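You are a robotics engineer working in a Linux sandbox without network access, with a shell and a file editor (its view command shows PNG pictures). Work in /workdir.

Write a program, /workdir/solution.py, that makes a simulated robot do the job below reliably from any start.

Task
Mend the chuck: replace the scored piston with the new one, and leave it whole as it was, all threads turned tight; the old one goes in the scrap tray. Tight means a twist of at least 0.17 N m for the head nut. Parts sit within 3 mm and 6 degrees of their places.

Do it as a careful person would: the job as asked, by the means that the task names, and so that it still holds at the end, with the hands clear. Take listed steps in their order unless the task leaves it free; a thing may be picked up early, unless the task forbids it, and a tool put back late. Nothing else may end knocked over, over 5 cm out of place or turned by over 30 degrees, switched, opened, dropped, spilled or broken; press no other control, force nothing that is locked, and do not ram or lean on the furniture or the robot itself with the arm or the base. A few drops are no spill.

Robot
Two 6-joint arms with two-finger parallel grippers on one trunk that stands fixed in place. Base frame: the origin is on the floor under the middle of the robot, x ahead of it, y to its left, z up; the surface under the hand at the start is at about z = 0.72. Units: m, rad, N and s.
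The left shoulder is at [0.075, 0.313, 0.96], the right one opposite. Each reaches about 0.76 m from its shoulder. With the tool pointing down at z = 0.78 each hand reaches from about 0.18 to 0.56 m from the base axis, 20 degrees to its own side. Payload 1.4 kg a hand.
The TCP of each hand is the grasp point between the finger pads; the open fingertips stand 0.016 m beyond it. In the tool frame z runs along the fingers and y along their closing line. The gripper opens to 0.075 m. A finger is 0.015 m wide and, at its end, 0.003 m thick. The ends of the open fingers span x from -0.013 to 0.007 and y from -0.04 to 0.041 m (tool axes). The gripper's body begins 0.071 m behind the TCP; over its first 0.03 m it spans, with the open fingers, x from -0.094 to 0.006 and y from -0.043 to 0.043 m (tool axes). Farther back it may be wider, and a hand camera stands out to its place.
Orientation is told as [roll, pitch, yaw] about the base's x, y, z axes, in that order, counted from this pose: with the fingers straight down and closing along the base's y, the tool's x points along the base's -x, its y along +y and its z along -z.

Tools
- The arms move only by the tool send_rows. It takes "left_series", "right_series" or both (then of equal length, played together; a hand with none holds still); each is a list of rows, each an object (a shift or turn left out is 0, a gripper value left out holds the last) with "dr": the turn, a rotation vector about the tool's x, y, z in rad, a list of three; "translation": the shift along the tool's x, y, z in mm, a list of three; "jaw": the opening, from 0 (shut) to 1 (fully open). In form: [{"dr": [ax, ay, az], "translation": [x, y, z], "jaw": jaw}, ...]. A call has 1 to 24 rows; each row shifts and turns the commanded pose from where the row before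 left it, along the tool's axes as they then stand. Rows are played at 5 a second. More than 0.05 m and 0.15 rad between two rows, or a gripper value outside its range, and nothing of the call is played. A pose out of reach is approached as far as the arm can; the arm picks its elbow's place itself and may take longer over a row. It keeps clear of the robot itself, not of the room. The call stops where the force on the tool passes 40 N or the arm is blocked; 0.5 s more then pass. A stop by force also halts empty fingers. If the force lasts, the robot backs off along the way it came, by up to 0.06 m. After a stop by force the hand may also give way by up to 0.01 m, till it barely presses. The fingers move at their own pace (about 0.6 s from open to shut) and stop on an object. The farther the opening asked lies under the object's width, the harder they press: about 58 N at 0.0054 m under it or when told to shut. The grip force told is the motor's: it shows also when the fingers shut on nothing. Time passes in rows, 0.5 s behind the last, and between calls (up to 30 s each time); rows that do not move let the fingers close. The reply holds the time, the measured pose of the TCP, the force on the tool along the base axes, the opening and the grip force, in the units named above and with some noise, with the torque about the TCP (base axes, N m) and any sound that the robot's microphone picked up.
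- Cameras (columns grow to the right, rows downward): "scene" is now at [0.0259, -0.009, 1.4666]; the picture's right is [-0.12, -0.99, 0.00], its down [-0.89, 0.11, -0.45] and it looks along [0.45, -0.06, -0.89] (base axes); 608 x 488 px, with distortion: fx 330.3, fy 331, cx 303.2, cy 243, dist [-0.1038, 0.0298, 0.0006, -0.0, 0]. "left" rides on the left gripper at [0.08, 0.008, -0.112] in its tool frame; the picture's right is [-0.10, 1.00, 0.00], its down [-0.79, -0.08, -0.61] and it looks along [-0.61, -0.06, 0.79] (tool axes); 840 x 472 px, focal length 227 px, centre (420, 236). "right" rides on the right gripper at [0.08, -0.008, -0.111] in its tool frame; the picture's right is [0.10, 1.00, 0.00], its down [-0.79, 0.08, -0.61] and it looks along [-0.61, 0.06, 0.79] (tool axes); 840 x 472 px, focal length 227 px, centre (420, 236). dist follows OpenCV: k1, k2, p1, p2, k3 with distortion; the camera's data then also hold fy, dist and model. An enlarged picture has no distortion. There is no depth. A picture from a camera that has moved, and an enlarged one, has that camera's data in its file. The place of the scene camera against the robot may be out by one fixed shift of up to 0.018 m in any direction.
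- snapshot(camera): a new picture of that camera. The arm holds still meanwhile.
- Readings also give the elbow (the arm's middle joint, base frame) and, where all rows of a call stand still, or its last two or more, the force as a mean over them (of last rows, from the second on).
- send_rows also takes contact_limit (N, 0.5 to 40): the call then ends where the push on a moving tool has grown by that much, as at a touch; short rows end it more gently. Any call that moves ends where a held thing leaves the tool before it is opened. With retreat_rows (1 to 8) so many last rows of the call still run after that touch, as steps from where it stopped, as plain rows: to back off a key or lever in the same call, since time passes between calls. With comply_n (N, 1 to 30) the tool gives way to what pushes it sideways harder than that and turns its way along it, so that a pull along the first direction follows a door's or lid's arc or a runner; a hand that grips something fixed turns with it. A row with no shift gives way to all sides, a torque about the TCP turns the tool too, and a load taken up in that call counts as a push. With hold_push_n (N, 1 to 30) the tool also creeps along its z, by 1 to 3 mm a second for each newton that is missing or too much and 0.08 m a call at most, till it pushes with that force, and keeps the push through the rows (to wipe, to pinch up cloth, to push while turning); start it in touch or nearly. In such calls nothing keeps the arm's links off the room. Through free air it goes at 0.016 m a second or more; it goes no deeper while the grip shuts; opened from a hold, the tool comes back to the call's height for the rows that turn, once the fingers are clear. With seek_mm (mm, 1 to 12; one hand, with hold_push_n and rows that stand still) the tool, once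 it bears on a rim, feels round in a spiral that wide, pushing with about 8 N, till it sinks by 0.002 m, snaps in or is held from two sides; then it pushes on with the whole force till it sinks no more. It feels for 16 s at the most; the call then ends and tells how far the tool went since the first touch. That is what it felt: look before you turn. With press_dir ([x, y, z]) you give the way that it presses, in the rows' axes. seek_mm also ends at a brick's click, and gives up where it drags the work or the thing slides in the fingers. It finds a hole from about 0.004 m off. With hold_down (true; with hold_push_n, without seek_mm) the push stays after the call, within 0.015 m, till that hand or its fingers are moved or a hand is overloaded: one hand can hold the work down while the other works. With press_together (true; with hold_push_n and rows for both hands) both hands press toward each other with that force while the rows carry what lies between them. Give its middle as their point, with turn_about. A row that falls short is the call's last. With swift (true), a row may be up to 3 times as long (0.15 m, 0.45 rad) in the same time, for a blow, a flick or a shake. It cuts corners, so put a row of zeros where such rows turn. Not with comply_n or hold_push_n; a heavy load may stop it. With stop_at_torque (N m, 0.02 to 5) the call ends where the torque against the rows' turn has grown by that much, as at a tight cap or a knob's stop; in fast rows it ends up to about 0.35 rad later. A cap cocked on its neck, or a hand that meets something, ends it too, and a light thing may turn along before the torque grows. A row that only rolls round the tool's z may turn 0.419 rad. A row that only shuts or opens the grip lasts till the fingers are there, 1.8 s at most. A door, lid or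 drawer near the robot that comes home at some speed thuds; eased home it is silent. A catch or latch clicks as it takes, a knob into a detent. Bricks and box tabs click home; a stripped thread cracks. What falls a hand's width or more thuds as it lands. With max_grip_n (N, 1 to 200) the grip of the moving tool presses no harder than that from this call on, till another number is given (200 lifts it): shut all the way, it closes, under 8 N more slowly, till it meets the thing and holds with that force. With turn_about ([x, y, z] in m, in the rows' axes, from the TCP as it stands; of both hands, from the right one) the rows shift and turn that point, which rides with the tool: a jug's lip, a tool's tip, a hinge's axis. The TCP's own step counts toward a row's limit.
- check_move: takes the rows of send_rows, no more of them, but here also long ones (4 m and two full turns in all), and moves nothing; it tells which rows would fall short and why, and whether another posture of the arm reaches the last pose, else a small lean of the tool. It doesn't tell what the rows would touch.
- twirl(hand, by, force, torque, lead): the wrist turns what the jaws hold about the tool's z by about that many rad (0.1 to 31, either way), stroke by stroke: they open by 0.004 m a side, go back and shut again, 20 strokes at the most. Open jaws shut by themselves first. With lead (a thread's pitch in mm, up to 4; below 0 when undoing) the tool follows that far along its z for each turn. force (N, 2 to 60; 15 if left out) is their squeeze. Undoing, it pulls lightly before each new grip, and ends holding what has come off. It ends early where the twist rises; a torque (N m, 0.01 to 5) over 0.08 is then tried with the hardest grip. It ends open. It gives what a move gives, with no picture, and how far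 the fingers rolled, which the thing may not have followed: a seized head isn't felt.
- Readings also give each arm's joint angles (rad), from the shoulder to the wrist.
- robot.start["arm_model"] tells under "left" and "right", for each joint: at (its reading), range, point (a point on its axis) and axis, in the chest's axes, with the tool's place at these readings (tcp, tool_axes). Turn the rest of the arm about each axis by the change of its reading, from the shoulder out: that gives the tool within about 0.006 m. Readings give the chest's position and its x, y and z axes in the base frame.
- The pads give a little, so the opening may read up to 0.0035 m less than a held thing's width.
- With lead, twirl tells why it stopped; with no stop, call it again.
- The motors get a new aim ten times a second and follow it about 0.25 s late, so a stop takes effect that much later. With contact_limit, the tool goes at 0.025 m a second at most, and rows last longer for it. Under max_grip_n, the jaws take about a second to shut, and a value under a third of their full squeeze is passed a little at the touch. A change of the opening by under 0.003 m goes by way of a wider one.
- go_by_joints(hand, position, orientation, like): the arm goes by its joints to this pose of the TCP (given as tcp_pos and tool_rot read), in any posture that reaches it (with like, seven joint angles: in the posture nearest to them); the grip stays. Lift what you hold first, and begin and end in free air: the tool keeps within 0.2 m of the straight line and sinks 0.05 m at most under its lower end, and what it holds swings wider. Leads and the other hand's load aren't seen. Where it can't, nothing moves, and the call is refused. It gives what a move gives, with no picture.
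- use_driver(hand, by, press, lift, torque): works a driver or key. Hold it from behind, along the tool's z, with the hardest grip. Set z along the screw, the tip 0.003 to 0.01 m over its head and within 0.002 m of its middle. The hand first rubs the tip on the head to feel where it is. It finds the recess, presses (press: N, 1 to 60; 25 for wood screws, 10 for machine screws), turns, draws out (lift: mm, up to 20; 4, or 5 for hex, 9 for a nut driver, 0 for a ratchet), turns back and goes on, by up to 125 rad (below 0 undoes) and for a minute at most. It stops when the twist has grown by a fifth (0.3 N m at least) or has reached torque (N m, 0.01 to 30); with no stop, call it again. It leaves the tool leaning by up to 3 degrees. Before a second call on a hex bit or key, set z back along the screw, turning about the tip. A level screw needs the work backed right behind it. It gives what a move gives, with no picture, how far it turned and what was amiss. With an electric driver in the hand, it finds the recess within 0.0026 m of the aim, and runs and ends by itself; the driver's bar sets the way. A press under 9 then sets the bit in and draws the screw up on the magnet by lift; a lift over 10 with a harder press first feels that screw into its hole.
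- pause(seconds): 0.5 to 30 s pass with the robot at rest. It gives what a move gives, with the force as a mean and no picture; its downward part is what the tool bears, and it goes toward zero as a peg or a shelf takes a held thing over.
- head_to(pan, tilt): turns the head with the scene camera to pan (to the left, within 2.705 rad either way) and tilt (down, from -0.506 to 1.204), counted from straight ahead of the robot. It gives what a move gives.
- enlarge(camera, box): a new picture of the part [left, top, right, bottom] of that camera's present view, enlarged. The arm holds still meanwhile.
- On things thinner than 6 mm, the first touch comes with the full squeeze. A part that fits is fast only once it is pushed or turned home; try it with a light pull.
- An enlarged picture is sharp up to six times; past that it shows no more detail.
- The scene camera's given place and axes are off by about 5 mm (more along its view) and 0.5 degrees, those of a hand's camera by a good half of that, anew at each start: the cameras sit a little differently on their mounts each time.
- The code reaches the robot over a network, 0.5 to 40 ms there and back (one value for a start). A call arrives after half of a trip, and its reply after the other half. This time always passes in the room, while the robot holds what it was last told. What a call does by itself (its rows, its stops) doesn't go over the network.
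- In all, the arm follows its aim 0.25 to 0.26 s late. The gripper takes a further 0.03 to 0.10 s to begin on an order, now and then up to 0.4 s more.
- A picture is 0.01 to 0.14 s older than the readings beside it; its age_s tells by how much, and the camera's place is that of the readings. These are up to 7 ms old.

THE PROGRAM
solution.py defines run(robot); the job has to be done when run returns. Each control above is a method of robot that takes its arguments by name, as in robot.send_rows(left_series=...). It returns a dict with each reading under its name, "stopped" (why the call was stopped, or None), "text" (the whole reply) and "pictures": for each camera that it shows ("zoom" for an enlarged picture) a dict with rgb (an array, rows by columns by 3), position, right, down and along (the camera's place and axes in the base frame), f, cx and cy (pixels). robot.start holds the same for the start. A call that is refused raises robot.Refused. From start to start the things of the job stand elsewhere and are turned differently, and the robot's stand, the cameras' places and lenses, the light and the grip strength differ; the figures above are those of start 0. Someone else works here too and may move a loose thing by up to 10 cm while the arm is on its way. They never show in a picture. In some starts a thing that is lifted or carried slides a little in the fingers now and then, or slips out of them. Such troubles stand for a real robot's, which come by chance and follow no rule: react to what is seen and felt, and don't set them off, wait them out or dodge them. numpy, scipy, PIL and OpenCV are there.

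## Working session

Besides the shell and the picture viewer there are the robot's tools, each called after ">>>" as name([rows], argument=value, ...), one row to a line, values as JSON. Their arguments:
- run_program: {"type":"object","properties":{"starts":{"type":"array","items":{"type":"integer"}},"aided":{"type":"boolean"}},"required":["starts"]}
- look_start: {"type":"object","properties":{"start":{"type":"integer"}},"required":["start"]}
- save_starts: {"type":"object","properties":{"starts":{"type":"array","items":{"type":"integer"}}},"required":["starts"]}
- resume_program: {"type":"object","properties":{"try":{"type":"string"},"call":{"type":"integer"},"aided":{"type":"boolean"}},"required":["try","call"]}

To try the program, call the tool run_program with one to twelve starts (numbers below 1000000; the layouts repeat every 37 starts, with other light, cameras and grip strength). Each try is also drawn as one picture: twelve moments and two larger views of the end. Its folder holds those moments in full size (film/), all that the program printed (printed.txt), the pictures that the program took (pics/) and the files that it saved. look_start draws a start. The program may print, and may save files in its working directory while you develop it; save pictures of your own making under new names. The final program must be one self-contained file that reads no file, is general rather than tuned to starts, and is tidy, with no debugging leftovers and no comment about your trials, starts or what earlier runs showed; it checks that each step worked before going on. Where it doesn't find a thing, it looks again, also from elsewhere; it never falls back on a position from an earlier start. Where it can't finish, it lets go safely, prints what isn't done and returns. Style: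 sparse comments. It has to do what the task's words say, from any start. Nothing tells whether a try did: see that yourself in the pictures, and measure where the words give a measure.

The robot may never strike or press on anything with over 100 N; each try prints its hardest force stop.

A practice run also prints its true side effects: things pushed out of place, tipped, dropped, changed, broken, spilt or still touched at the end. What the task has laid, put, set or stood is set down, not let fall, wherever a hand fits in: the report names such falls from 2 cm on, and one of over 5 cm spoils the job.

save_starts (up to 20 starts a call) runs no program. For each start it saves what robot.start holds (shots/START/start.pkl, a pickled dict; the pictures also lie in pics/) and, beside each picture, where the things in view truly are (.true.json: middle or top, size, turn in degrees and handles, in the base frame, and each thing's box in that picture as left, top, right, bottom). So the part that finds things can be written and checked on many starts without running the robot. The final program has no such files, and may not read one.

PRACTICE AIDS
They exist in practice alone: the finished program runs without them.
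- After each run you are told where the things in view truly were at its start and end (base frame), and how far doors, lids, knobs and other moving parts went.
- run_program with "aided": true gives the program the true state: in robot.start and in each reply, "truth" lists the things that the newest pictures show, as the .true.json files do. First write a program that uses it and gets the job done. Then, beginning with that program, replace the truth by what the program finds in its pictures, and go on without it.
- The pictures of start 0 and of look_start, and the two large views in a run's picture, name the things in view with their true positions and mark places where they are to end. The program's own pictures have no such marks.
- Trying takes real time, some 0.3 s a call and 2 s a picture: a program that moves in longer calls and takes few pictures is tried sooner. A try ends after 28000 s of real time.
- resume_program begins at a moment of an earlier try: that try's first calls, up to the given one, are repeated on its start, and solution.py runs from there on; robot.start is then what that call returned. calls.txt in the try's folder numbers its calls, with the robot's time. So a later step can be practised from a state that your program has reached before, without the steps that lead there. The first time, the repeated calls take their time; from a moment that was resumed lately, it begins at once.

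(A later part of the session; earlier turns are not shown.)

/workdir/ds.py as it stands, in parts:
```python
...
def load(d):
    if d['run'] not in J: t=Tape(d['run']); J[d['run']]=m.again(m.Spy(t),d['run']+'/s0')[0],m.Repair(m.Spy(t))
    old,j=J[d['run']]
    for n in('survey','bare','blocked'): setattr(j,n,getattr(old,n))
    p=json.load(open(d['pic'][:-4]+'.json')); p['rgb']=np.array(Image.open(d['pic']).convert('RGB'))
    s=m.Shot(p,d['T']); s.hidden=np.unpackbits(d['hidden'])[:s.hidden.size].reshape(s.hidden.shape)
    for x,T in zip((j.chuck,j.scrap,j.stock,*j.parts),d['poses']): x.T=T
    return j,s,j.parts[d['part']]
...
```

```bash
cd /workdir && cat > stops.py <<'E'
import pickle,glob,sys,numpy as np
np.set_printoptions(precision=0,suppress=True,linewidth=200)
for f in sorted(glob.glob('runs/%s_*/log.pkl'%sys.argv[1])):
    L=pickle.load(open(f,'rb')); k=0
    for l in L:
        if l and l[1]=='send_rows' and (l[3]['stopped'] or 'out of reach' in l[3]['text']):
            side='left' if 'left_series' in l[2] else 'right'; r=l[3]; k+=1
            t=[x for x in r['text'].split('\n') if 'reach' in x or 'stopped' in x]
            if k<3: print(f[5:-8],l[0],side[0],np.degrees(r[side+'_joint angles'])[[0,1,3,4,5,6]],np.array(r[side+'_tcp_pos'])*1000,np.array(r[side+'_elbow'])*1000,t[0][:170])
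E
python3 stops.py 024
```

```text
024_start0 622 l [68. 70. 36. 47. 89.  1.] [ 278. -248.  807.] [ 161.   52. 1050.] left hand out of reach, approached as far as the arm can: row 4 (row 4: the arm would meet the other arm; short by 0.01 m and 0.0 rad)
024_start0 624 l [68. 70. 36. 47. 89.  1.] [ 278. -248.  807.] [ 161.   52. 1050.] left hand out of reach, approached as far as the arm can: row 1 (row 1: the arm would meet the other arm; short by 0.008 m and 0.017 rad)
024_start1 912 r [ -1. -13. 138.  53.  91.  10.] [ 222. -298.  885.] [  21. -299. 1217.] right hand out of reach, approached as far as the arm can: row 14 (row 14: the arm would meet the robot's body; short by 0.002 m and 0.122 rad)
024_start1 1110 r [ -2. -14. 139.  51.  92.  14.] [ 224. -302.  882.] [  16. -298. 1216.] right hand out of reach, approached as far as the arm can: row 13 (row 13: the arm would meet the robot's body; short by 0.002 m and 0.105 rad)
024_start18 389 l [ 1. 60. 22. 75. 99. 33.] [603. 291. 945.] [ 309.  295. 1091.] stopped in row 12 (left hand): the force on the tool passed its limit at 40 N (the readings are from after the stop); the commanded pose is now the measured one
024_start18 522 l [  5.  39.  88.  45.  70. -54.] [483. 239. 820.] [ 247.  283. 1164.] stopped in row 19 (left hand): the arm was blocked; the commanded pose is now the measured one
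024_start3 619 l [-22.  61.  56.  80.  56.  52.] [489. 343. 853.] [ 293.  395. 1086.] stopped in row 9 (left hand): the arm was blocked; the commanded pose is now the measured one
024_start3 621 l [-21.  63.  55.  78.  56.  52.] [498. 340. 845.] [ 297.  393. 1082.] stopped in row 14 (left hand): the arm was blocked; the commanded pose is now the measured one
024_start34 325 l [-25.  56.  67.  77.  89.   3.] [384. 447. 816.] [ 275.  401. 1109.] stopped in row 14 (left hand): the arm was blocked; the commanded pose is now the measured one
024_start34 327 l [-23.  57.  68.  75.  89.   3.] [388. 435. 804.] [ 281.  395. 1104.] stopped in row 13 (left hand): the arm was blocked; the commanded pose is now the measured one
024_start5 203 l [ -2. -50. 140.  47. 100.  10.] [254. 328. 984.] [-121.  294. 1131.] left hand out of reach, approached as far as the arm can: row 20 (row 20: the arm would meet the robot's body; short by 0.011 m and 0.0 rad)
024_start5 221 l [ -0. -49. 140.  47. 101.  11.] [256. 324. 984.] [-120.  300. 1133.] left hand out of reach, approached as far as the arm can: row 19 (row 19: the arm would meet the robot's body; short by 0.005 m and 0.0 rad)
```

```bash
cd /workdir && grep -v "weigh\|match\|TRUTH" runs/024_start18/out.txt | awk '/^  fix/{n=$2} n>372 && n<470' | head -40 | cut -c1-170; python3 - <<'E'
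import pickle,numpy as np
np.set_printoptions(precision=0,suppress=True,linewidth=200)
for r,a,b in (('3',612,622),('34',296,327)):
    L=pickle.load(open('runs/024_start%s/log.pkl'%r,'rb'))
    for l in L[a-1:b]:
        if l[1]=='send_rows' and 'left_series' in l[2]: x=l[3]; print(r,l[0],np.degrees(x['left_joint angles'])[[0,1,3,4,5,6]],np.array(x['left_tcp_pos'])*1000,np.array(x['left_force']),len(l[2]['left_series']),(x['stopped'] or '')[30:80])
E
```

```text
  fix 373 0.77 488 [ 0.56  0.36  0.06 -0.05  0.   -0.04]
  travel left [536. 210. 882.] level 720.0 clash 0 14
  fix 376 0.78 454 [ 0.05  0.08 -0.22  0.05  0.01  0.03]
INSPECT 377 10 [560. 206. 720.] 0.31 cpu 509
  travel left [583. 300. 882.] level 780.0 clash 0 13
  fix 380 0.69 775 [-1.11 -0.03 -0.29  0.04  0.06 -0.03]
  travel left [583. 292. 882.] level 720.0 clash 0 25
  sway [ 0.3   1.78  0.15 -0.14 -0.05 -0.05]
  fix 387 0.65 231 [-1.61 -0.44  0.28  0.21 -0.07 -0.01]
  travel left [580. 296. 882.] level 1000.0 clash 7 23
   # 389 send_rows 1065.0 ['stops so far: 1, the hardest at 40 N', 'stopped in row 12 (left hand): the force on the tool passed its limit at 40 N (the readings are from a
Trouble: the left arm stopped: stopped in row 12 (left hand): the force on the tool passed its limit at 40 N (the readings are from after the stop); the commanded pose is
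TROUBLE 389
Not done: take off the head nut
   # 390 send_rows 1066.4 ['stops so far: 1, the hardest at 40 N']
   # 391 send_rows 1070.5 ['stops so far: 1, the hardest at 40 N']
   # 392 send_rows 1071.3 ['stops so far: 1, the hardest at 40 N']
STEP 2 take off the head nut call 392 cpu 510
SWEEP [   0.   -129.62   98.38]
  travel left [487. 180. 865.] level 780.0 clash 0 22
   # 393 send_rows 1078.1 ['stops so far: 1, the hardest at 40 N']
   # 394 send_rows 1078.8 ['stops so far: 1, the hardest at 40 N']
   # 395 send_rows 1079.8 ['stops so far: 1, the hardest at 40 N']
  sway [ 0.49  2.01  0.59 -0.18 -0.06 -0.04]
   # 397 send_rows 1080.6 ['stops so far: 1, the hardest at 40 N']
  fix 398 0.70 603 [ 0.09  0.36  0.01  0.08  0.24 -0.05]
   # 399 send_rows 1081.9 ['stops so far: 1, the hardest at 40 N']
   # 400 send_rows 1082.7 ['stops so far: 1, the hardest at 40 N']
   # 401 send_rows 1083.4 ['stops so far: 1, the hardest at 40 N']
   # 402 send_rows 1084.2 ['stops so far: 1, the hardest at 40 N']
   # 403 send_rows 1084.9 ['stops so far: 1, the hardest at 40 N']
   # 404 send_rows 1085.7 ['stops so far: 1, the hardest at 40 N']
   # 405 send_rows 1086.4 ['stops so far: 1, the hardest at 40 N']
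   # 406 send_rows 1087.3 ['stops so far: 1, the hardest at 40 N']
  unsettled 406 [-3.04 -0.04  0.2   0.34  0.56 -0.02]
   # 407 send_rows 1088.4 ['stops so far: 1, the hardest at 40 N']
   # 408 send_rows 1091.2 ['stops so far: 1, the hardest at 40 N']
  undone 0.00 rise 1.6
   # 409 send_rows 1092.2 ['stops so far: 1, the hardest at 40 N']
   # 410 send_rows 1095.0 ['stops so far: 1, the hardest at 40 N']
3 612 [-10.  42. 115. -25.  76. -21.] [555. 361. 765.] [-1. -0.  1.] 3 
3 613 [-10.  42. 115. -25.  76. -21.] [556. 362. 767.] [ 3. -1.  2.] 1 
3 614 [-10.  44. 115. -27.  76. -21.] [556. 359. 752.] [-3.  0.  4.] 4 
3 615 [-10.  44. 115. -27.  76. -21.] [555. 360. 752.] [-2.  0.  0.] 1 
3 616 [-10.  41. 115. -24.  76. -21.] [556. 360. 771.] [ 2.  0. -1.] 5 
3 618 [-19.  50.  66.  65.  61.  32.] [499. 342. 873.] [-11.  -4.  -2.] 24 
3 619 [-22.  61.  56.  80.  56.  52.] [489. 343. 853.] [ 3.  2. -0.] 15 the arm was blocked; the commanded pose is now the
3 620 [-22.  61.  56.  80.  56.  52.] [489. 343. 852.] [ 1. -0. -1.] 4 
3 621 [-21.  63.  55.  78.  56.  52.] [498. 340. 845.] [9. 4. 0.] 15  the arm was blocked; the commanded pose is now th
3 622 [-21.  63.  55.  78.  56.  52.] [498. 340. 845.] [6. 2. 2.] 4 
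34 296 [ 38.  29.  90.  54. 111.  73.] [396.  62. 882.] [ 4. -2.  0.] 24 
34 297 [ 39.  29.  90.  54. 113.  80.] [401.  61. 883.] [1. 0. 0.] 4 
34 300 [ 34.  19. 106.  28.  90.   2.] [403.  67. 887.] [ 7. -7.  0.] 17 
34 303 [-19.  64.  61.  80. 102.  23.] [387. 430. 783.] [0. 1. 2.] 24 
34 304 [-19.  66.  61.  79. 102.  23.] [386. 429. 768.] [-3. -0.  1.] 3 
34 307 [-19.  66.  61.  79. 102.  23.] [386. 429. 768.] [-3. -1.  1.] 1 
34 308 [-23.  62.  69.  71.  89.   4.] [385. 432. 765.] [11.  2. -3.] 3 
34 309 [-23.  62.  69.  71.  89.   3.] [384. 433. 765.] [ 3. -1. -2.] 1 
34 310 [-23.  62.  68.  72.  89.   3.] [383. 432. 767.] [-11. -10.   1.] 1 
34 311 [-23.  62.  68.  72.  89.   3.] [383. 433. 767.] [10. -0. -4.] 1 
34 312 [-23.  61.  69.  71.  89.   3.] [384. 434. 765.] [11.  1. -4.] 1 
34 313 [-23.  61.  69.  71.  89.   3.] [384. 433. 765.] [ 1. -4. -2.] 1 
34 314 [-23.  61.  69.  71.  89.   3.] [383. 433. 765.] [-2. -5. -3.] 1 
34 315 [-23.  61.  69.  71.  89.   3.] [383. 433. 765.] [ 0. -4. -1.] 1 
34 316 [-23.  61.  69.  71.  89.   3.] [384. 434. 766.] [10. -0. -5.] 1 
34 317 [-23.  61.  69.  71.  89.   3.] [383. 433. 766.] [ 1. -3. -2.] 1 
34 318 [-23.  61.  69.  71.  89.   3.] [384. 433. 765.] [ 5. -2. -3.] 1 
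34 319 [-23.  61.  69.  71.  89.   3.] [383. 433. 766.] [ 1. -4. -3.] 1 
34 320 [-23.  61.  69.  71.  89.   3.] [383. 433. 766.] [12.  2. -5.] 1 
34 321 [-23.  61.  69.  71.  89.   3.] [382. 433. 766.] [ 2. -3. -2.] 1 
34 322 [-23.  61.  69.  71.  89.   3.] [382. 433. 767.] [-1. -6. -1.] 1 
34 323 [-23.  61.  69.  72.  89.   3.] [382. 432. 768.] [12.  2. -5.] 1 
34 324 [-23.  61.  69.  72.  89.   3.] [382. 431. 768.] [-4. -2.  1.] 5 
34 325 [-25.  56.  67.  77.  89.   3.] [384. 447. 816.] [ 3.  2. -1.] 17  the arm was blocked; the commanded pose is now th
34 326 [-25.  56.  67.  77.  89.   3.] [384. 447. 816.] [2. 0. 1.] 4 
34 327 [-23.  57.  68.  75.  89.   3.] [388. 435. 804.] [2. 0. 0.] 15  the arm was blocked; the commanded pose is now th
```

View /workdir/runs/024_start3/film.png

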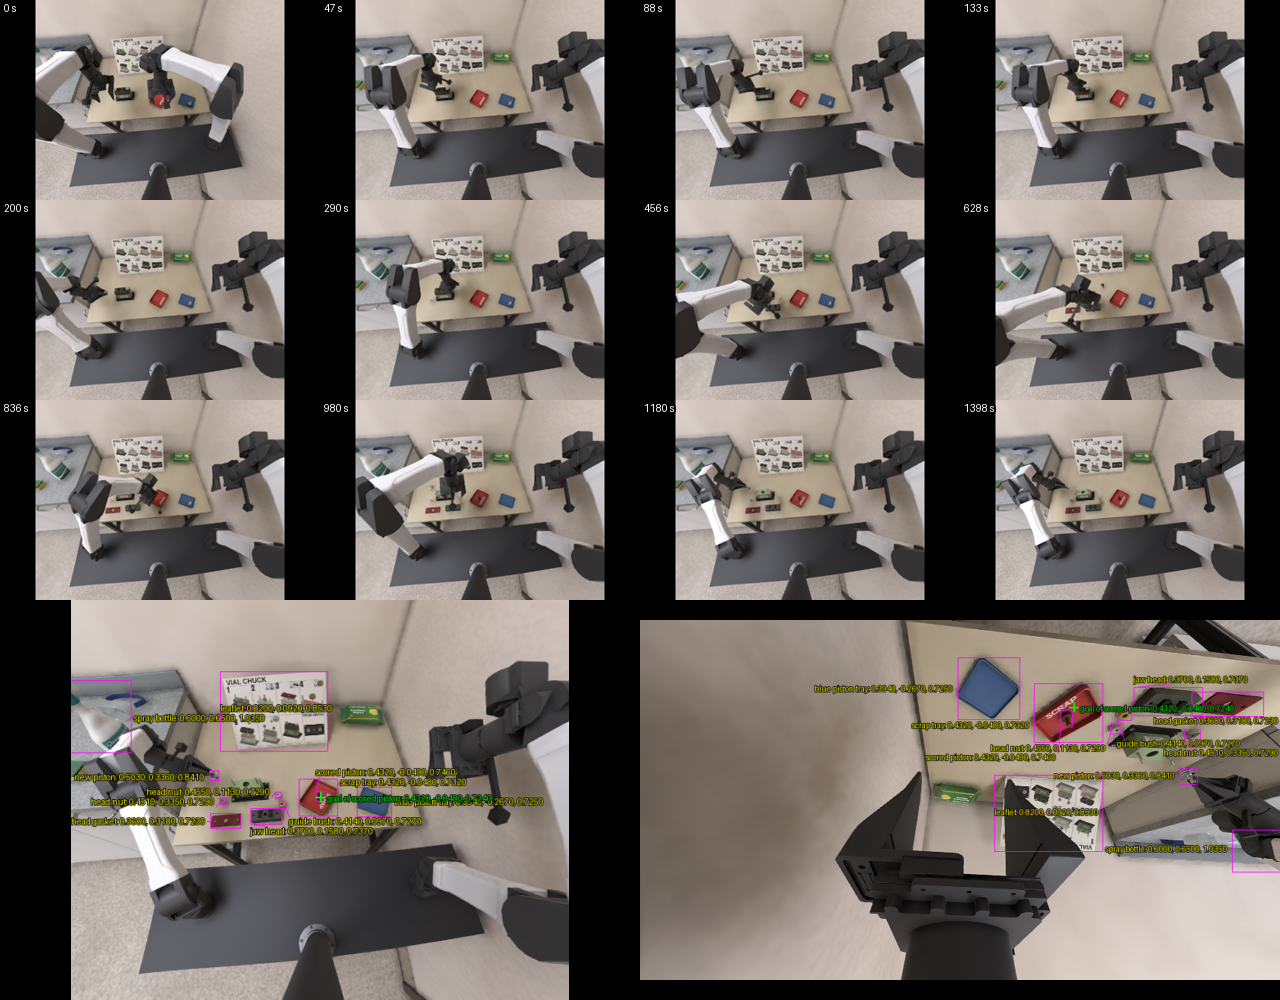

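```bash
cd /workdir && wc -l src/* && cat src/a_geom.py src/c_kin.py src/d_arm.py
```

```text
   106 src/a_geom.py
    78 src/b2_parts.py
   280 src/b_vision.py
    54 src/c_kin.py
   260 src/d_arm.py
   112 src/e_scene.py
   384 src/f_bench.py
   680 src/g_job.py
    10 src/h_run.py
  1964 total
from itertools import product
from types import SimpleNamespace

import cv2
import numpy as np
from scipy.spatial.transform import Rotation

# Lengths are in mm and poses are 4x4 matrices; the robot's metres are converted at its calls.
DOWN = np.diag([-1.0, 1.0, -1.0])
UP = np.array([0.0, 0.0, 1.0])
DEG = np.pi / 180


def rot(vector):
    return cv2.Rodrigues(np.array(vector, float))[0]


def rotvec(matrix):
    return Rotation.from_matrix(matrix).as_rotvec()


def pose(position=(0, 0, 0), axes=None):
    T = np.eye(4)
    T[:3, 3] = position
    if axes is not None:
        T[:3, :3] = axes
    return T


def upright(position, yaw=0.0):
    return pose(position, rot(UP * yaw))


def inv(T):
    return pose(-T[:3, :3].T @ T[:3, 3], T[:3, :3].T)


def apply(T, points):
    return np.asarray(points, float) @ T[:3, :3].T + T[:3, 3]


def nudged(T, step):
    """T shifted by step[:3] and turned about its own origin by step[3:], in the outer axes."""
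    return pose(T[:3, 3] + step[:3], rot(step[3:]) @ T[:3, :3])


def gap(A, B):
    """The step that nudges B to A."""
    return np.r_[A[:3, 3] - B[:3, 3], rotvec(A[:3, :3] @ B[:3, :3].T)]


def lever(arm):
    """Tells a step about one point as a step about another, which lies this far from it."""
    carry = np.eye(6)
    carry[:3, 3:] = np.cross(np.eye(3), arm).T
    return carry


def raised(T, height):
    return pose(T[:3, 3] + UP * height, T[:3, :3])


def backed(tool, distance):
    """The tool drawn off what it holds, as nearly upwards as its fingers allow."""
    return pose(tool[:3, 3] + level_about(tool[:3, 1])[:, 2] * distance, tool[:3, :3])


def level_about(y):
    """Axes with this y, and z as nearly up as it can be."""
    x = np.cross(y, UP) / norm(np.cross(y, UP))
    return np.c_[x, y, np.cross(x, y)]


def norm(v):
    return np.linalg.norm(v, axis=-1)


def wrap(angle, period=2 * np.pi):
    return (angle + period / 2) % period - period / 2


def yaw_of(T):
    return np.arctan2(T[1, 0], T[0, 0])


def heading(tool):
    """The yaw of a hand, whatever its lean."""
    return np.arctan2(-tool[0, 1], tool[1, 1])


def tilt_of(T):
    return np.arccos(np.clip(T[2, 2], -1, 1))


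def between(A, B, pace, spin):
    """Poses on the straight way from A to B, at most these mm and rad apart."""
    step = gap(B, A)
    n = int(max(norm(step[:3]) / pace, norm(step[3:]) / spin)) + 1
    return [nudged(A, step * (k + 1) / n) for k in range(n)]


def eased(path):
    """The same path with a gentle start and end, so that the soft arm does not swing."""
    n = len(path)
    at = np.convolve(np.clip(np.arange(-4, n + 4), 0, n - 1), np.ones(5) / 5, 'valid')
    return list(np.array([np.interp(at, np.arange(n), column) for column in np.transpose(path)]).T)
# ---------------------------------------------------------------- kinematics

class Chain:
    """An arm's six joints, as the robot's own model tells them."""
    JOINTS = [0, 1, 3, 4, 5, 6]

    def __init__(self, start, side):
        model = start['arm_model'][side]
        chest = pose(np.array(start['chest position']) * 1000)
        self.at, self.range = np.array(model['at'])[self.JOINTS], np.array(model['range'])[self.JOINTS]
        self.range[2, 0] = 0.3
        self.points = apply(chest, np.array(model['point'])[self.JOINTS] * 1000)
        axes = np.array(model['axis'])[self.JOINTS]
        self.axes = axes / norm(axes)[:, None]
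        tool_axes = Rotation.from_matrix(np.array(model['tool_axes']).T).as_matrix()
        self.tool = chest @ pose(np.array(model['tcp']) * 1000, tool_axes)

    def frames(self, q):
        """The tool's pose, and a point on each joint's axis with its direction."""
        T, points, axes = np.eye(4), [], []
        for p, a, turn in zip(self.points, self.axes, q - self.at):
            points.append(apply(T, p))
            axes.append(T[:3, :3] @ a)
            R = rot(a * turn)
            T = T @ pose(p - R @ p, R)
        return T @ self.tool, np.array(points), np.array(axes)

    def forward(self, q):
        T, points, axes = self.frames(q)
        return T, np.c_[np.cross(axes, T[:3, 3] - points), axes].T

    def solve(self, goal, q):
        """The joint angles that come nearest to a pose of the tool, and whether they reach it."""
        weight = np.r_[1, 1, 1, 200, 200, 200.0]
        for _ in range(15):
            T, J = self.forward(q)
            miss, J = gap(goal, T) * weight, J * weight[:, None]
            if norm(miss) < 0.05:
                return q, True
            step = np.linalg.solve(J.T @ J + 20 * np.eye(6), J.T @ miss)
            q = np.clip(q + step / max(1, abs(step).max() / 0.5), *self.range.T)
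        return q, False

    def guess(self, goal):
        """Joint angles to start solving from: the arm points at the wrist, with the elbow up."""
        wrist = apply(goal, (-44, 0, -170)) - self.points[0]
        bearing = np.arctan2(wrist[1], wrist[0])
        roll = np.clip(wrap(heading(goal) - bearing), *self.range[5])
        return np.array([-bearing, 0.8, 1.2, 1.0, np.pi / 2, roll])

    def room(self, q):
        """How far the joints are from their ends, the elbow from being stretched and the wrist from folding sideways."""
        low, high = q - self.range[:, 0], self.range[:, 1] - q
        return min(low.min(), high.min(), low[2] / 3, 60 * DEG - abs(q[4] - np.pi / 2))
# ---------------------------------------------------------------- an arm

MOUNTS = {'left': pose((80.1, 7.85, -111.1), rot(np.radians([-28.45, -31.38, 91.75]))),
          'right': pose((80.1, -7.85, -111.1), rot(np.radians([-30.57, -27.75, 81.09])))}
OPEN = 75.0


class Trouble(Exception):
    """A step did not work."""


def hand(tip, yaw, lean=0.0):
    """The tool's pose with its fingertips at this point, leaning towards its camera's side."""
    axes = rot(UP * yaw) @ DOWN @ rot((0, -lean, 0))
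    return pose(np.array(tip) + UP * 2.5 * abs(np.sin(lean)), axes) @ pose((-6 * np.sin(lean), 0, -TIP))


class Arm:
    """Moves a hand to true poses, learning from its camera how far the motors' readings are out."""
    PLAY = np.radians([0.145, 0, 0, 0, 0.06, 0.02])
    STICK = np.radians([0.07, 0.28, 0.15, 0.11, 0.09, 0.17])
    DRAG = np.radians([0.14, 0.11, 0.11, 0.22, 0.22, 0.04])
    TRIM = np.r_[[8.0] * 3, [1.2 * DEG] * 3]
    STRIDE = np.array([0.1, 0.1, 0.15, 0.2, 0.25, 0.5])
    SPRING = 1000 * np.array([80, 80, 80, 10, 10, 10.0])
    MIDDLE = np.array([0.35, 0.6, 1.5, 1.1, 1.57, 0.0])
    # The joints' offsets and their change with the angle, sag, the base's shift and tilt, the tool's shift and turn.
    DOUBT = np.r_[[0.8 * DEG] * 3, [2.5 * DEG] * 3, [0.4 * DEG] * 6, [0.6 * DEG] * 3, 16, 16, 6, [0.8 * DEG] * 2, [0.5] * 3, [0.1 * DEG] * 3]
    USUAL = np.r_[[0] * 12, [1.4 * DEG] * 3, [0] * 11]

    def __init__(self, robot, side):
        self.robot, self.side = robot, side
        self.chain, self.mount = Chain(robot.start, side), MOUNTS[side]
        self.lens = robot.start['pictures'][side]
        middle = hand(self.chain.points[0] * (0, 0.5, 0) + (375, 0, 800), 0)
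        on_average = self.error_terms(self.chain.solve(middle, self.chain.guess(middle))[0])[:3] / [[7], [7], [2]]
        self.info, self.pull = np.diag(1 / self.DOUBT ** 2) + on_average.T @ on_average, self.USUAL / self.DOUBT ** 2
        self.errors = np.linalg.solve(self.info, self.pull)
        self.links = self.chain.at
        self.fix_at, self.fix_rest = self.chain.tool, np.zeros(6)
        self.take(robot.start)
        self.told_mount = inv(self.read) @ camera_pose(self.lens)
        self.aim, self.trim, self.push = self.read, np.zeros(6), 0.0
        self.part, self.sighted, self.parked = None, False, False

    def take(self, reply):
        told = {key[len(self.side) + 1:]: value for key, value in reply.items() if key.startswith(self.side + '_')}
        self.read = pose(np.array(told['tcp_pos']) * 1000, Rotation.from_euler('xyz', told['tool_rot']).as_matrix() @ DOWN)
        self.q = np.array(told['joint angles'])[Chain.JOINTS]
        self.links = np.clip(self.links, self.q - self.PLAY, self.q + self.PLAY)
        self.force, self.moment = np.array(told['force']), np.array(told['moment'])
        self.width, self.squeeze = told['grip_width'] * 1000, told['finger_force']

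    def error_terms(self, q):
        T, points, axes = self.chain.frames(q)
        J = np.c_[np.cross(axes, T[:3, 3] - points), axes].T
        load = (np.cross(apply(T, (-44, 0, -130)) - points, -UP) * axes).sum(1) / 1000
        base = lever(T[:3, 3] - points[0])[:, :5]
        return np.hstack([J, J * np.sin(q - self.MIDDLE), (J * load)[:, 1:4], base, np.kron(np.eye(2), T[:3, :3])])

    def error(self, read, q):
        away = gap(read, self.fix_at)
        fresh = np.exp(-(norm(away[:3]) / 100) ** 2 - (norm(away[3:]) / 0.8) ** 2)
        return self.error_terms(q) @ self.errors + fresh * self.fix_rest

    @property
    def T(self):
        """The best guess of the tool's true pose."""
        return nudged(self.read, self.error(self.read, self.q) + self.chain.forward(self.q)[1] @ (self.links - self.q))

    def learn(self, true, doubt):
        terms = self.error_terms(self.q)
        seen = gap(true, self.read) - terms[:, :6] @ (self.links - self.q)
        scatter = np.linalg.inv(stiffness(0.55, 0.1))
        away = gap(self.read, self.fix_at)
        news = np.clip(norm(away[:3]) / 30 + norm(away[3:]) / 0.3, 0.1, 1)
        weight = news * np.linalg.inv(doubt + scatter)
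        self.info += terms.T @ weight @ terms
        self.pull += terms.T @ weight @ seen
        self.errors = np.linalg.solve(self.info, self.pull)
        self.fix_at, self.fix_rest = self.read, scatter @ np.linalg.solve(doubt + scatter, seen - terms @ self.errors)

    def doubt(self):
        terms = self.error_terms(self.q)
        return terms @ np.linalg.solve(self.info, terms.T) + np.linalg.inv(stiffness(1.0, 0.25))

    def joints_for(self, goal, q=None):
        """The joint angles at which the tool truly has this pose, or None if it is out of reach."""
        if q is None:
            q = self.chain.solve(goal, self.chain.guess(goal))[0]
        read = goal
        for _ in range(3):
            read = nudged(goal, -self.error(read, q))
            q, reached = self.chain.solve(read, q)
        return q if reached else None

    def room(self, *goals):
        """The least room that the joints have left at these poses; below zero if one is out of reach."""
        least, q = np.pi, None
        for goal in goals:
            q = self.joints_for(goal, q)
            if q is None:
                return -1.0
            least = min(least, self.chain.room(q))
        return least

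    def bearing(self, point):
        return np.arctan2(*(point - self.chain.points[0])[1::-1])

    def play(self, aims, jaw=None, rest=0, **options):
        """Send the aim through these poses, one row each."""
        rows, last = [], self.aim
        for aim in aims:
            step = inv(last) @ aim
            rows.append({'translation': step[:3, 3].tolist(), 'dr': rotvec(step[:3, :3]).tolist()})
            last = aim
        rows += [{'translation': [0, 0, 0]} for _ in range(rest)]
        if jaw is not None:
            rows[0]['jaw'] = float(np.clip(jaw / OPEN, 0, 1))
        for first in range(0, len(rows), 24):
            reply = self.robot.send_rows(**{self.side + '_series': rows[first:first + 24]}, **options)
            self.take(reply)
            self.aim = ([self.aim] + aims)[:first + 25][-1]
            stopped = reply['stopped'] or 'out of reach' in reply['text']
            if stopped:
                self.aim, self.trim, self.push = self.read, np.zeros(6), 0.0
            if self.part and not self.part.fills(self):
                raise self.give_up().lost('has slipped')
            if stopped:
                raise Trouble(f"the {self.side} arm stopped: {reply['stopped'] or 'out of reach'}")

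    def carry_along(self):
        self.part.T = self.T @ self.part.in_hand
        self.part.yaw = yaw_of(self.part.T)

    def give_up(self):
        """No longer count the part as held; tells which it was."""
        self.carry_along()
        part, self.part = self.part, None
        return part

    def steady(self):
        """Wait for the arm to stop swinging."""
        for _ in range(6):
            before = self.read
            self.play([], rest=1)
            if norm(gap(self.read, before)[:3]) < 0.5:
                break

    def steer(self, path, push=0.0, lead=1.0, **options):
        """Lead the joints along a path, aiming ahead of each by what friction, load and a push hold back."""
        aims, run = [self.aim], np.zeros(6)
        for last, q, down in zip(path, path[1:], np.linspace(self.push, push, len(path))[1:]):
            run = np.where(run * (q - last) < 0, np.clip(run, -0.05 * DEG, 0.05 * DEG), run) + q - last
            ahead = lead * ((self.STICK + self.PLAY) * np.clip(run / (0.05 * DEG), -1, 1) + self.DRAG * np.tanh(run / (1.5 * DEG)))
            ahead += self.chain.forward(q)[1][2] * ((self.part.weight if self.part else 0) - down) / self.SPRING
            aims += between(aims[-1], nudged(self.chain.frames(q + ahead)[0], self.trim), 48, 0.44 if options.get('swift') else 0.148)
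        self.push = push
        self.play(aims[1:], **options)
        if self.q[2] < 45 * DEG:
            self.steady()

    def line(self, goals, pace, spin=0.13, start=None):
        """The joints' path along straight lines through these true poses."""
        poses = [self.T if start is None else start]
        for goal in goals:
            poses += between(poses[-1], goal, pace, spin)
        path = [self.chain.solve(self.read, self.q)[0] + self.links - self.q if start is None else self.posture(start)]
        for A, B in zip(poses, poses[1:]):
            q = self.posture(B, path[-1])
            n = int(max(abs(q - path[-1]) / self.STRIDE)) + 1
            path += [self.posture(nudged(A, gap(B, A) * k / n), q) for k in range(1, n)] + [q]
        return path

    def posture(self, goal, q=None):
        q = self.joints_for(goal, q)
        if q is None:
            raise Trouble(f'the {self.side} hand does not reach its goal')
        return q

    def go(self, *goals, pace=10.0, spin=0.13, **options):
        self.steer(self.line(goals, pace, spin), **options)

    def arc(self, a, b, pace=30.0):
        """The joints' shortest path from one posture to another."""
        step = gap(self.chain.frames(b)[0], self.chain.frames(a)[0])
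        n = int(max(norm(step[:3]) / pace, norm(step[3:]) / 0.12, abs(b - a).max() / 0.14)) + 1
        return list(np.linspace(a, b, n + 1))

    def true_pose(self, q):
        read = self.chain.frames(q)[0]
        return nudged(read, self.error(read, q))

    def settle(self, goal, within=0.6, tries=8, pace=10.0):
        """In free air, work against friction and load until the tool rests at the goal."""
        trim, lead, before = self.trim, 1.0, np.zeros(6)
        for k in range(tries + 1):
            miss = drift = gap(self.T, goal)
            if miss[:3] @ before[:3] < -0.6 * before[:3] @ before[:3]:
                lead, drift = 0.65 * lead, (miss + before) / 2
            if k:
                size = np.r_[drift[:3] / 3, drift[3:] / (0.8 * DEG)] ** 2
                step = np.clip(drift * (0.15 + 0.7 * size / (1 + size)), -self.TRIM / 2, self.TRIM / 2)
                self.trim, before = np.clip(self.trim - step, -self.TRIM, self.TRIM), miss
            limit = within * (1 + k / tries)
            if norm(miss[:2]) < limit and abs(miss[2]) < 0.5 + limit and norm(miss[3:]) < 1.5 * limit * DEG:
                return
            if k > 4 and norm(drift[:3]) > 5:
                show(self, 'BLOCKED %s' % (miss / U))  #D
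                self.trim = trim
                raise Trouble(f'something is in the way of the {self.side} hand')
            if k < tries:
                self.go(goal, pace=pace, lead=lead)
        print('  unsettled', len(self.robot.log), miss / U)  #D

    def jaws(self, width, **options):
        self.play([], jaw=width, rest=1, **options)

    def still_picture(self, box):
        """An enlarged picture, taken anew if the arm has swayed since it was last read."""
        for _ in range(4):
            picture = self.robot.enlarge(camera=self.side, box=box)['pictures']['zoom']
            sway = gap(camera_pose(picture) @ inv(self.told_mount), self.read)
            self.told_mount = inv(self.read) @ camera_pose(picture)
            if norm(sway[:3]) < 1.6:
                break
            print('  sway', sway / U)  #D
            self.steady()
        return picture

    def look(self, points, margin=6):
        """An enlarged picture of these points from the hand's camera, or None if they are out of its view."""
        p = apply(inv(self.T @ self.mount), points)
        pixels = p[:, :2] / np.maximum(p[:, 2:], 10) * self.lens['f'] + (self.lens['cx'], self.lens['cy'])
        low, high = np.maximum(pixels.min(0) - margin, 0), np.minimum(pixels.max(0) + margin, self.lens['rgb'].shape[1::-1])
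        if np.any(high - low < 12):
            return None
        shot = Shot(self.still_picture([int(v) for v in (*low, *high)]), self.mount)
        shot.width = self.width
        finger = np.vstack([(-45, 0, -50), FINGER, (7, 25, -75), (-45, 0, -75)]) + (0, self.width / 2, 0)
        palm = np.array([(-45, -75, -18), (-45, 75, -18), (10, 75, -160), (10, -75, -160)])
        for outline in (finger, finger * (1, -1, 1), palm):
            cv2.fillPoly(shot.hidden, [shot.project(outline).astype(np.int32)], 1)
        shot.hidden = cv2.dilate(shot.hidden, np.ones((9, 9), np.uint8))
        shot.T = self.T @ self.mount
        return shot

    def find_mount(self):
        """Measure where the camera sits from the fingers that it sees."""
        shots = []
        for width in (20, OPEN):
            self.jaws(width)
            shot = self.look(apply(self.T, [(6, y, z) for y in (-48, 48) for z in (22, -40)]))
            shot.T, shot.hidden = self.mount, shot.hidden * 0
            shots.append(shot)
        fit = Fit(shots, FINGER, np.eye(4), stiffness(4, 0.3), search=9, slack=3, trace=FingerOutline)
        print('mount', fit.score, gap(fit.T, np.eye(4)) / U)  #D
        if fit.score > 0.5:
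            self.mount = inv(fit.T) @ self.mount
        return fit.score > 0.5
```

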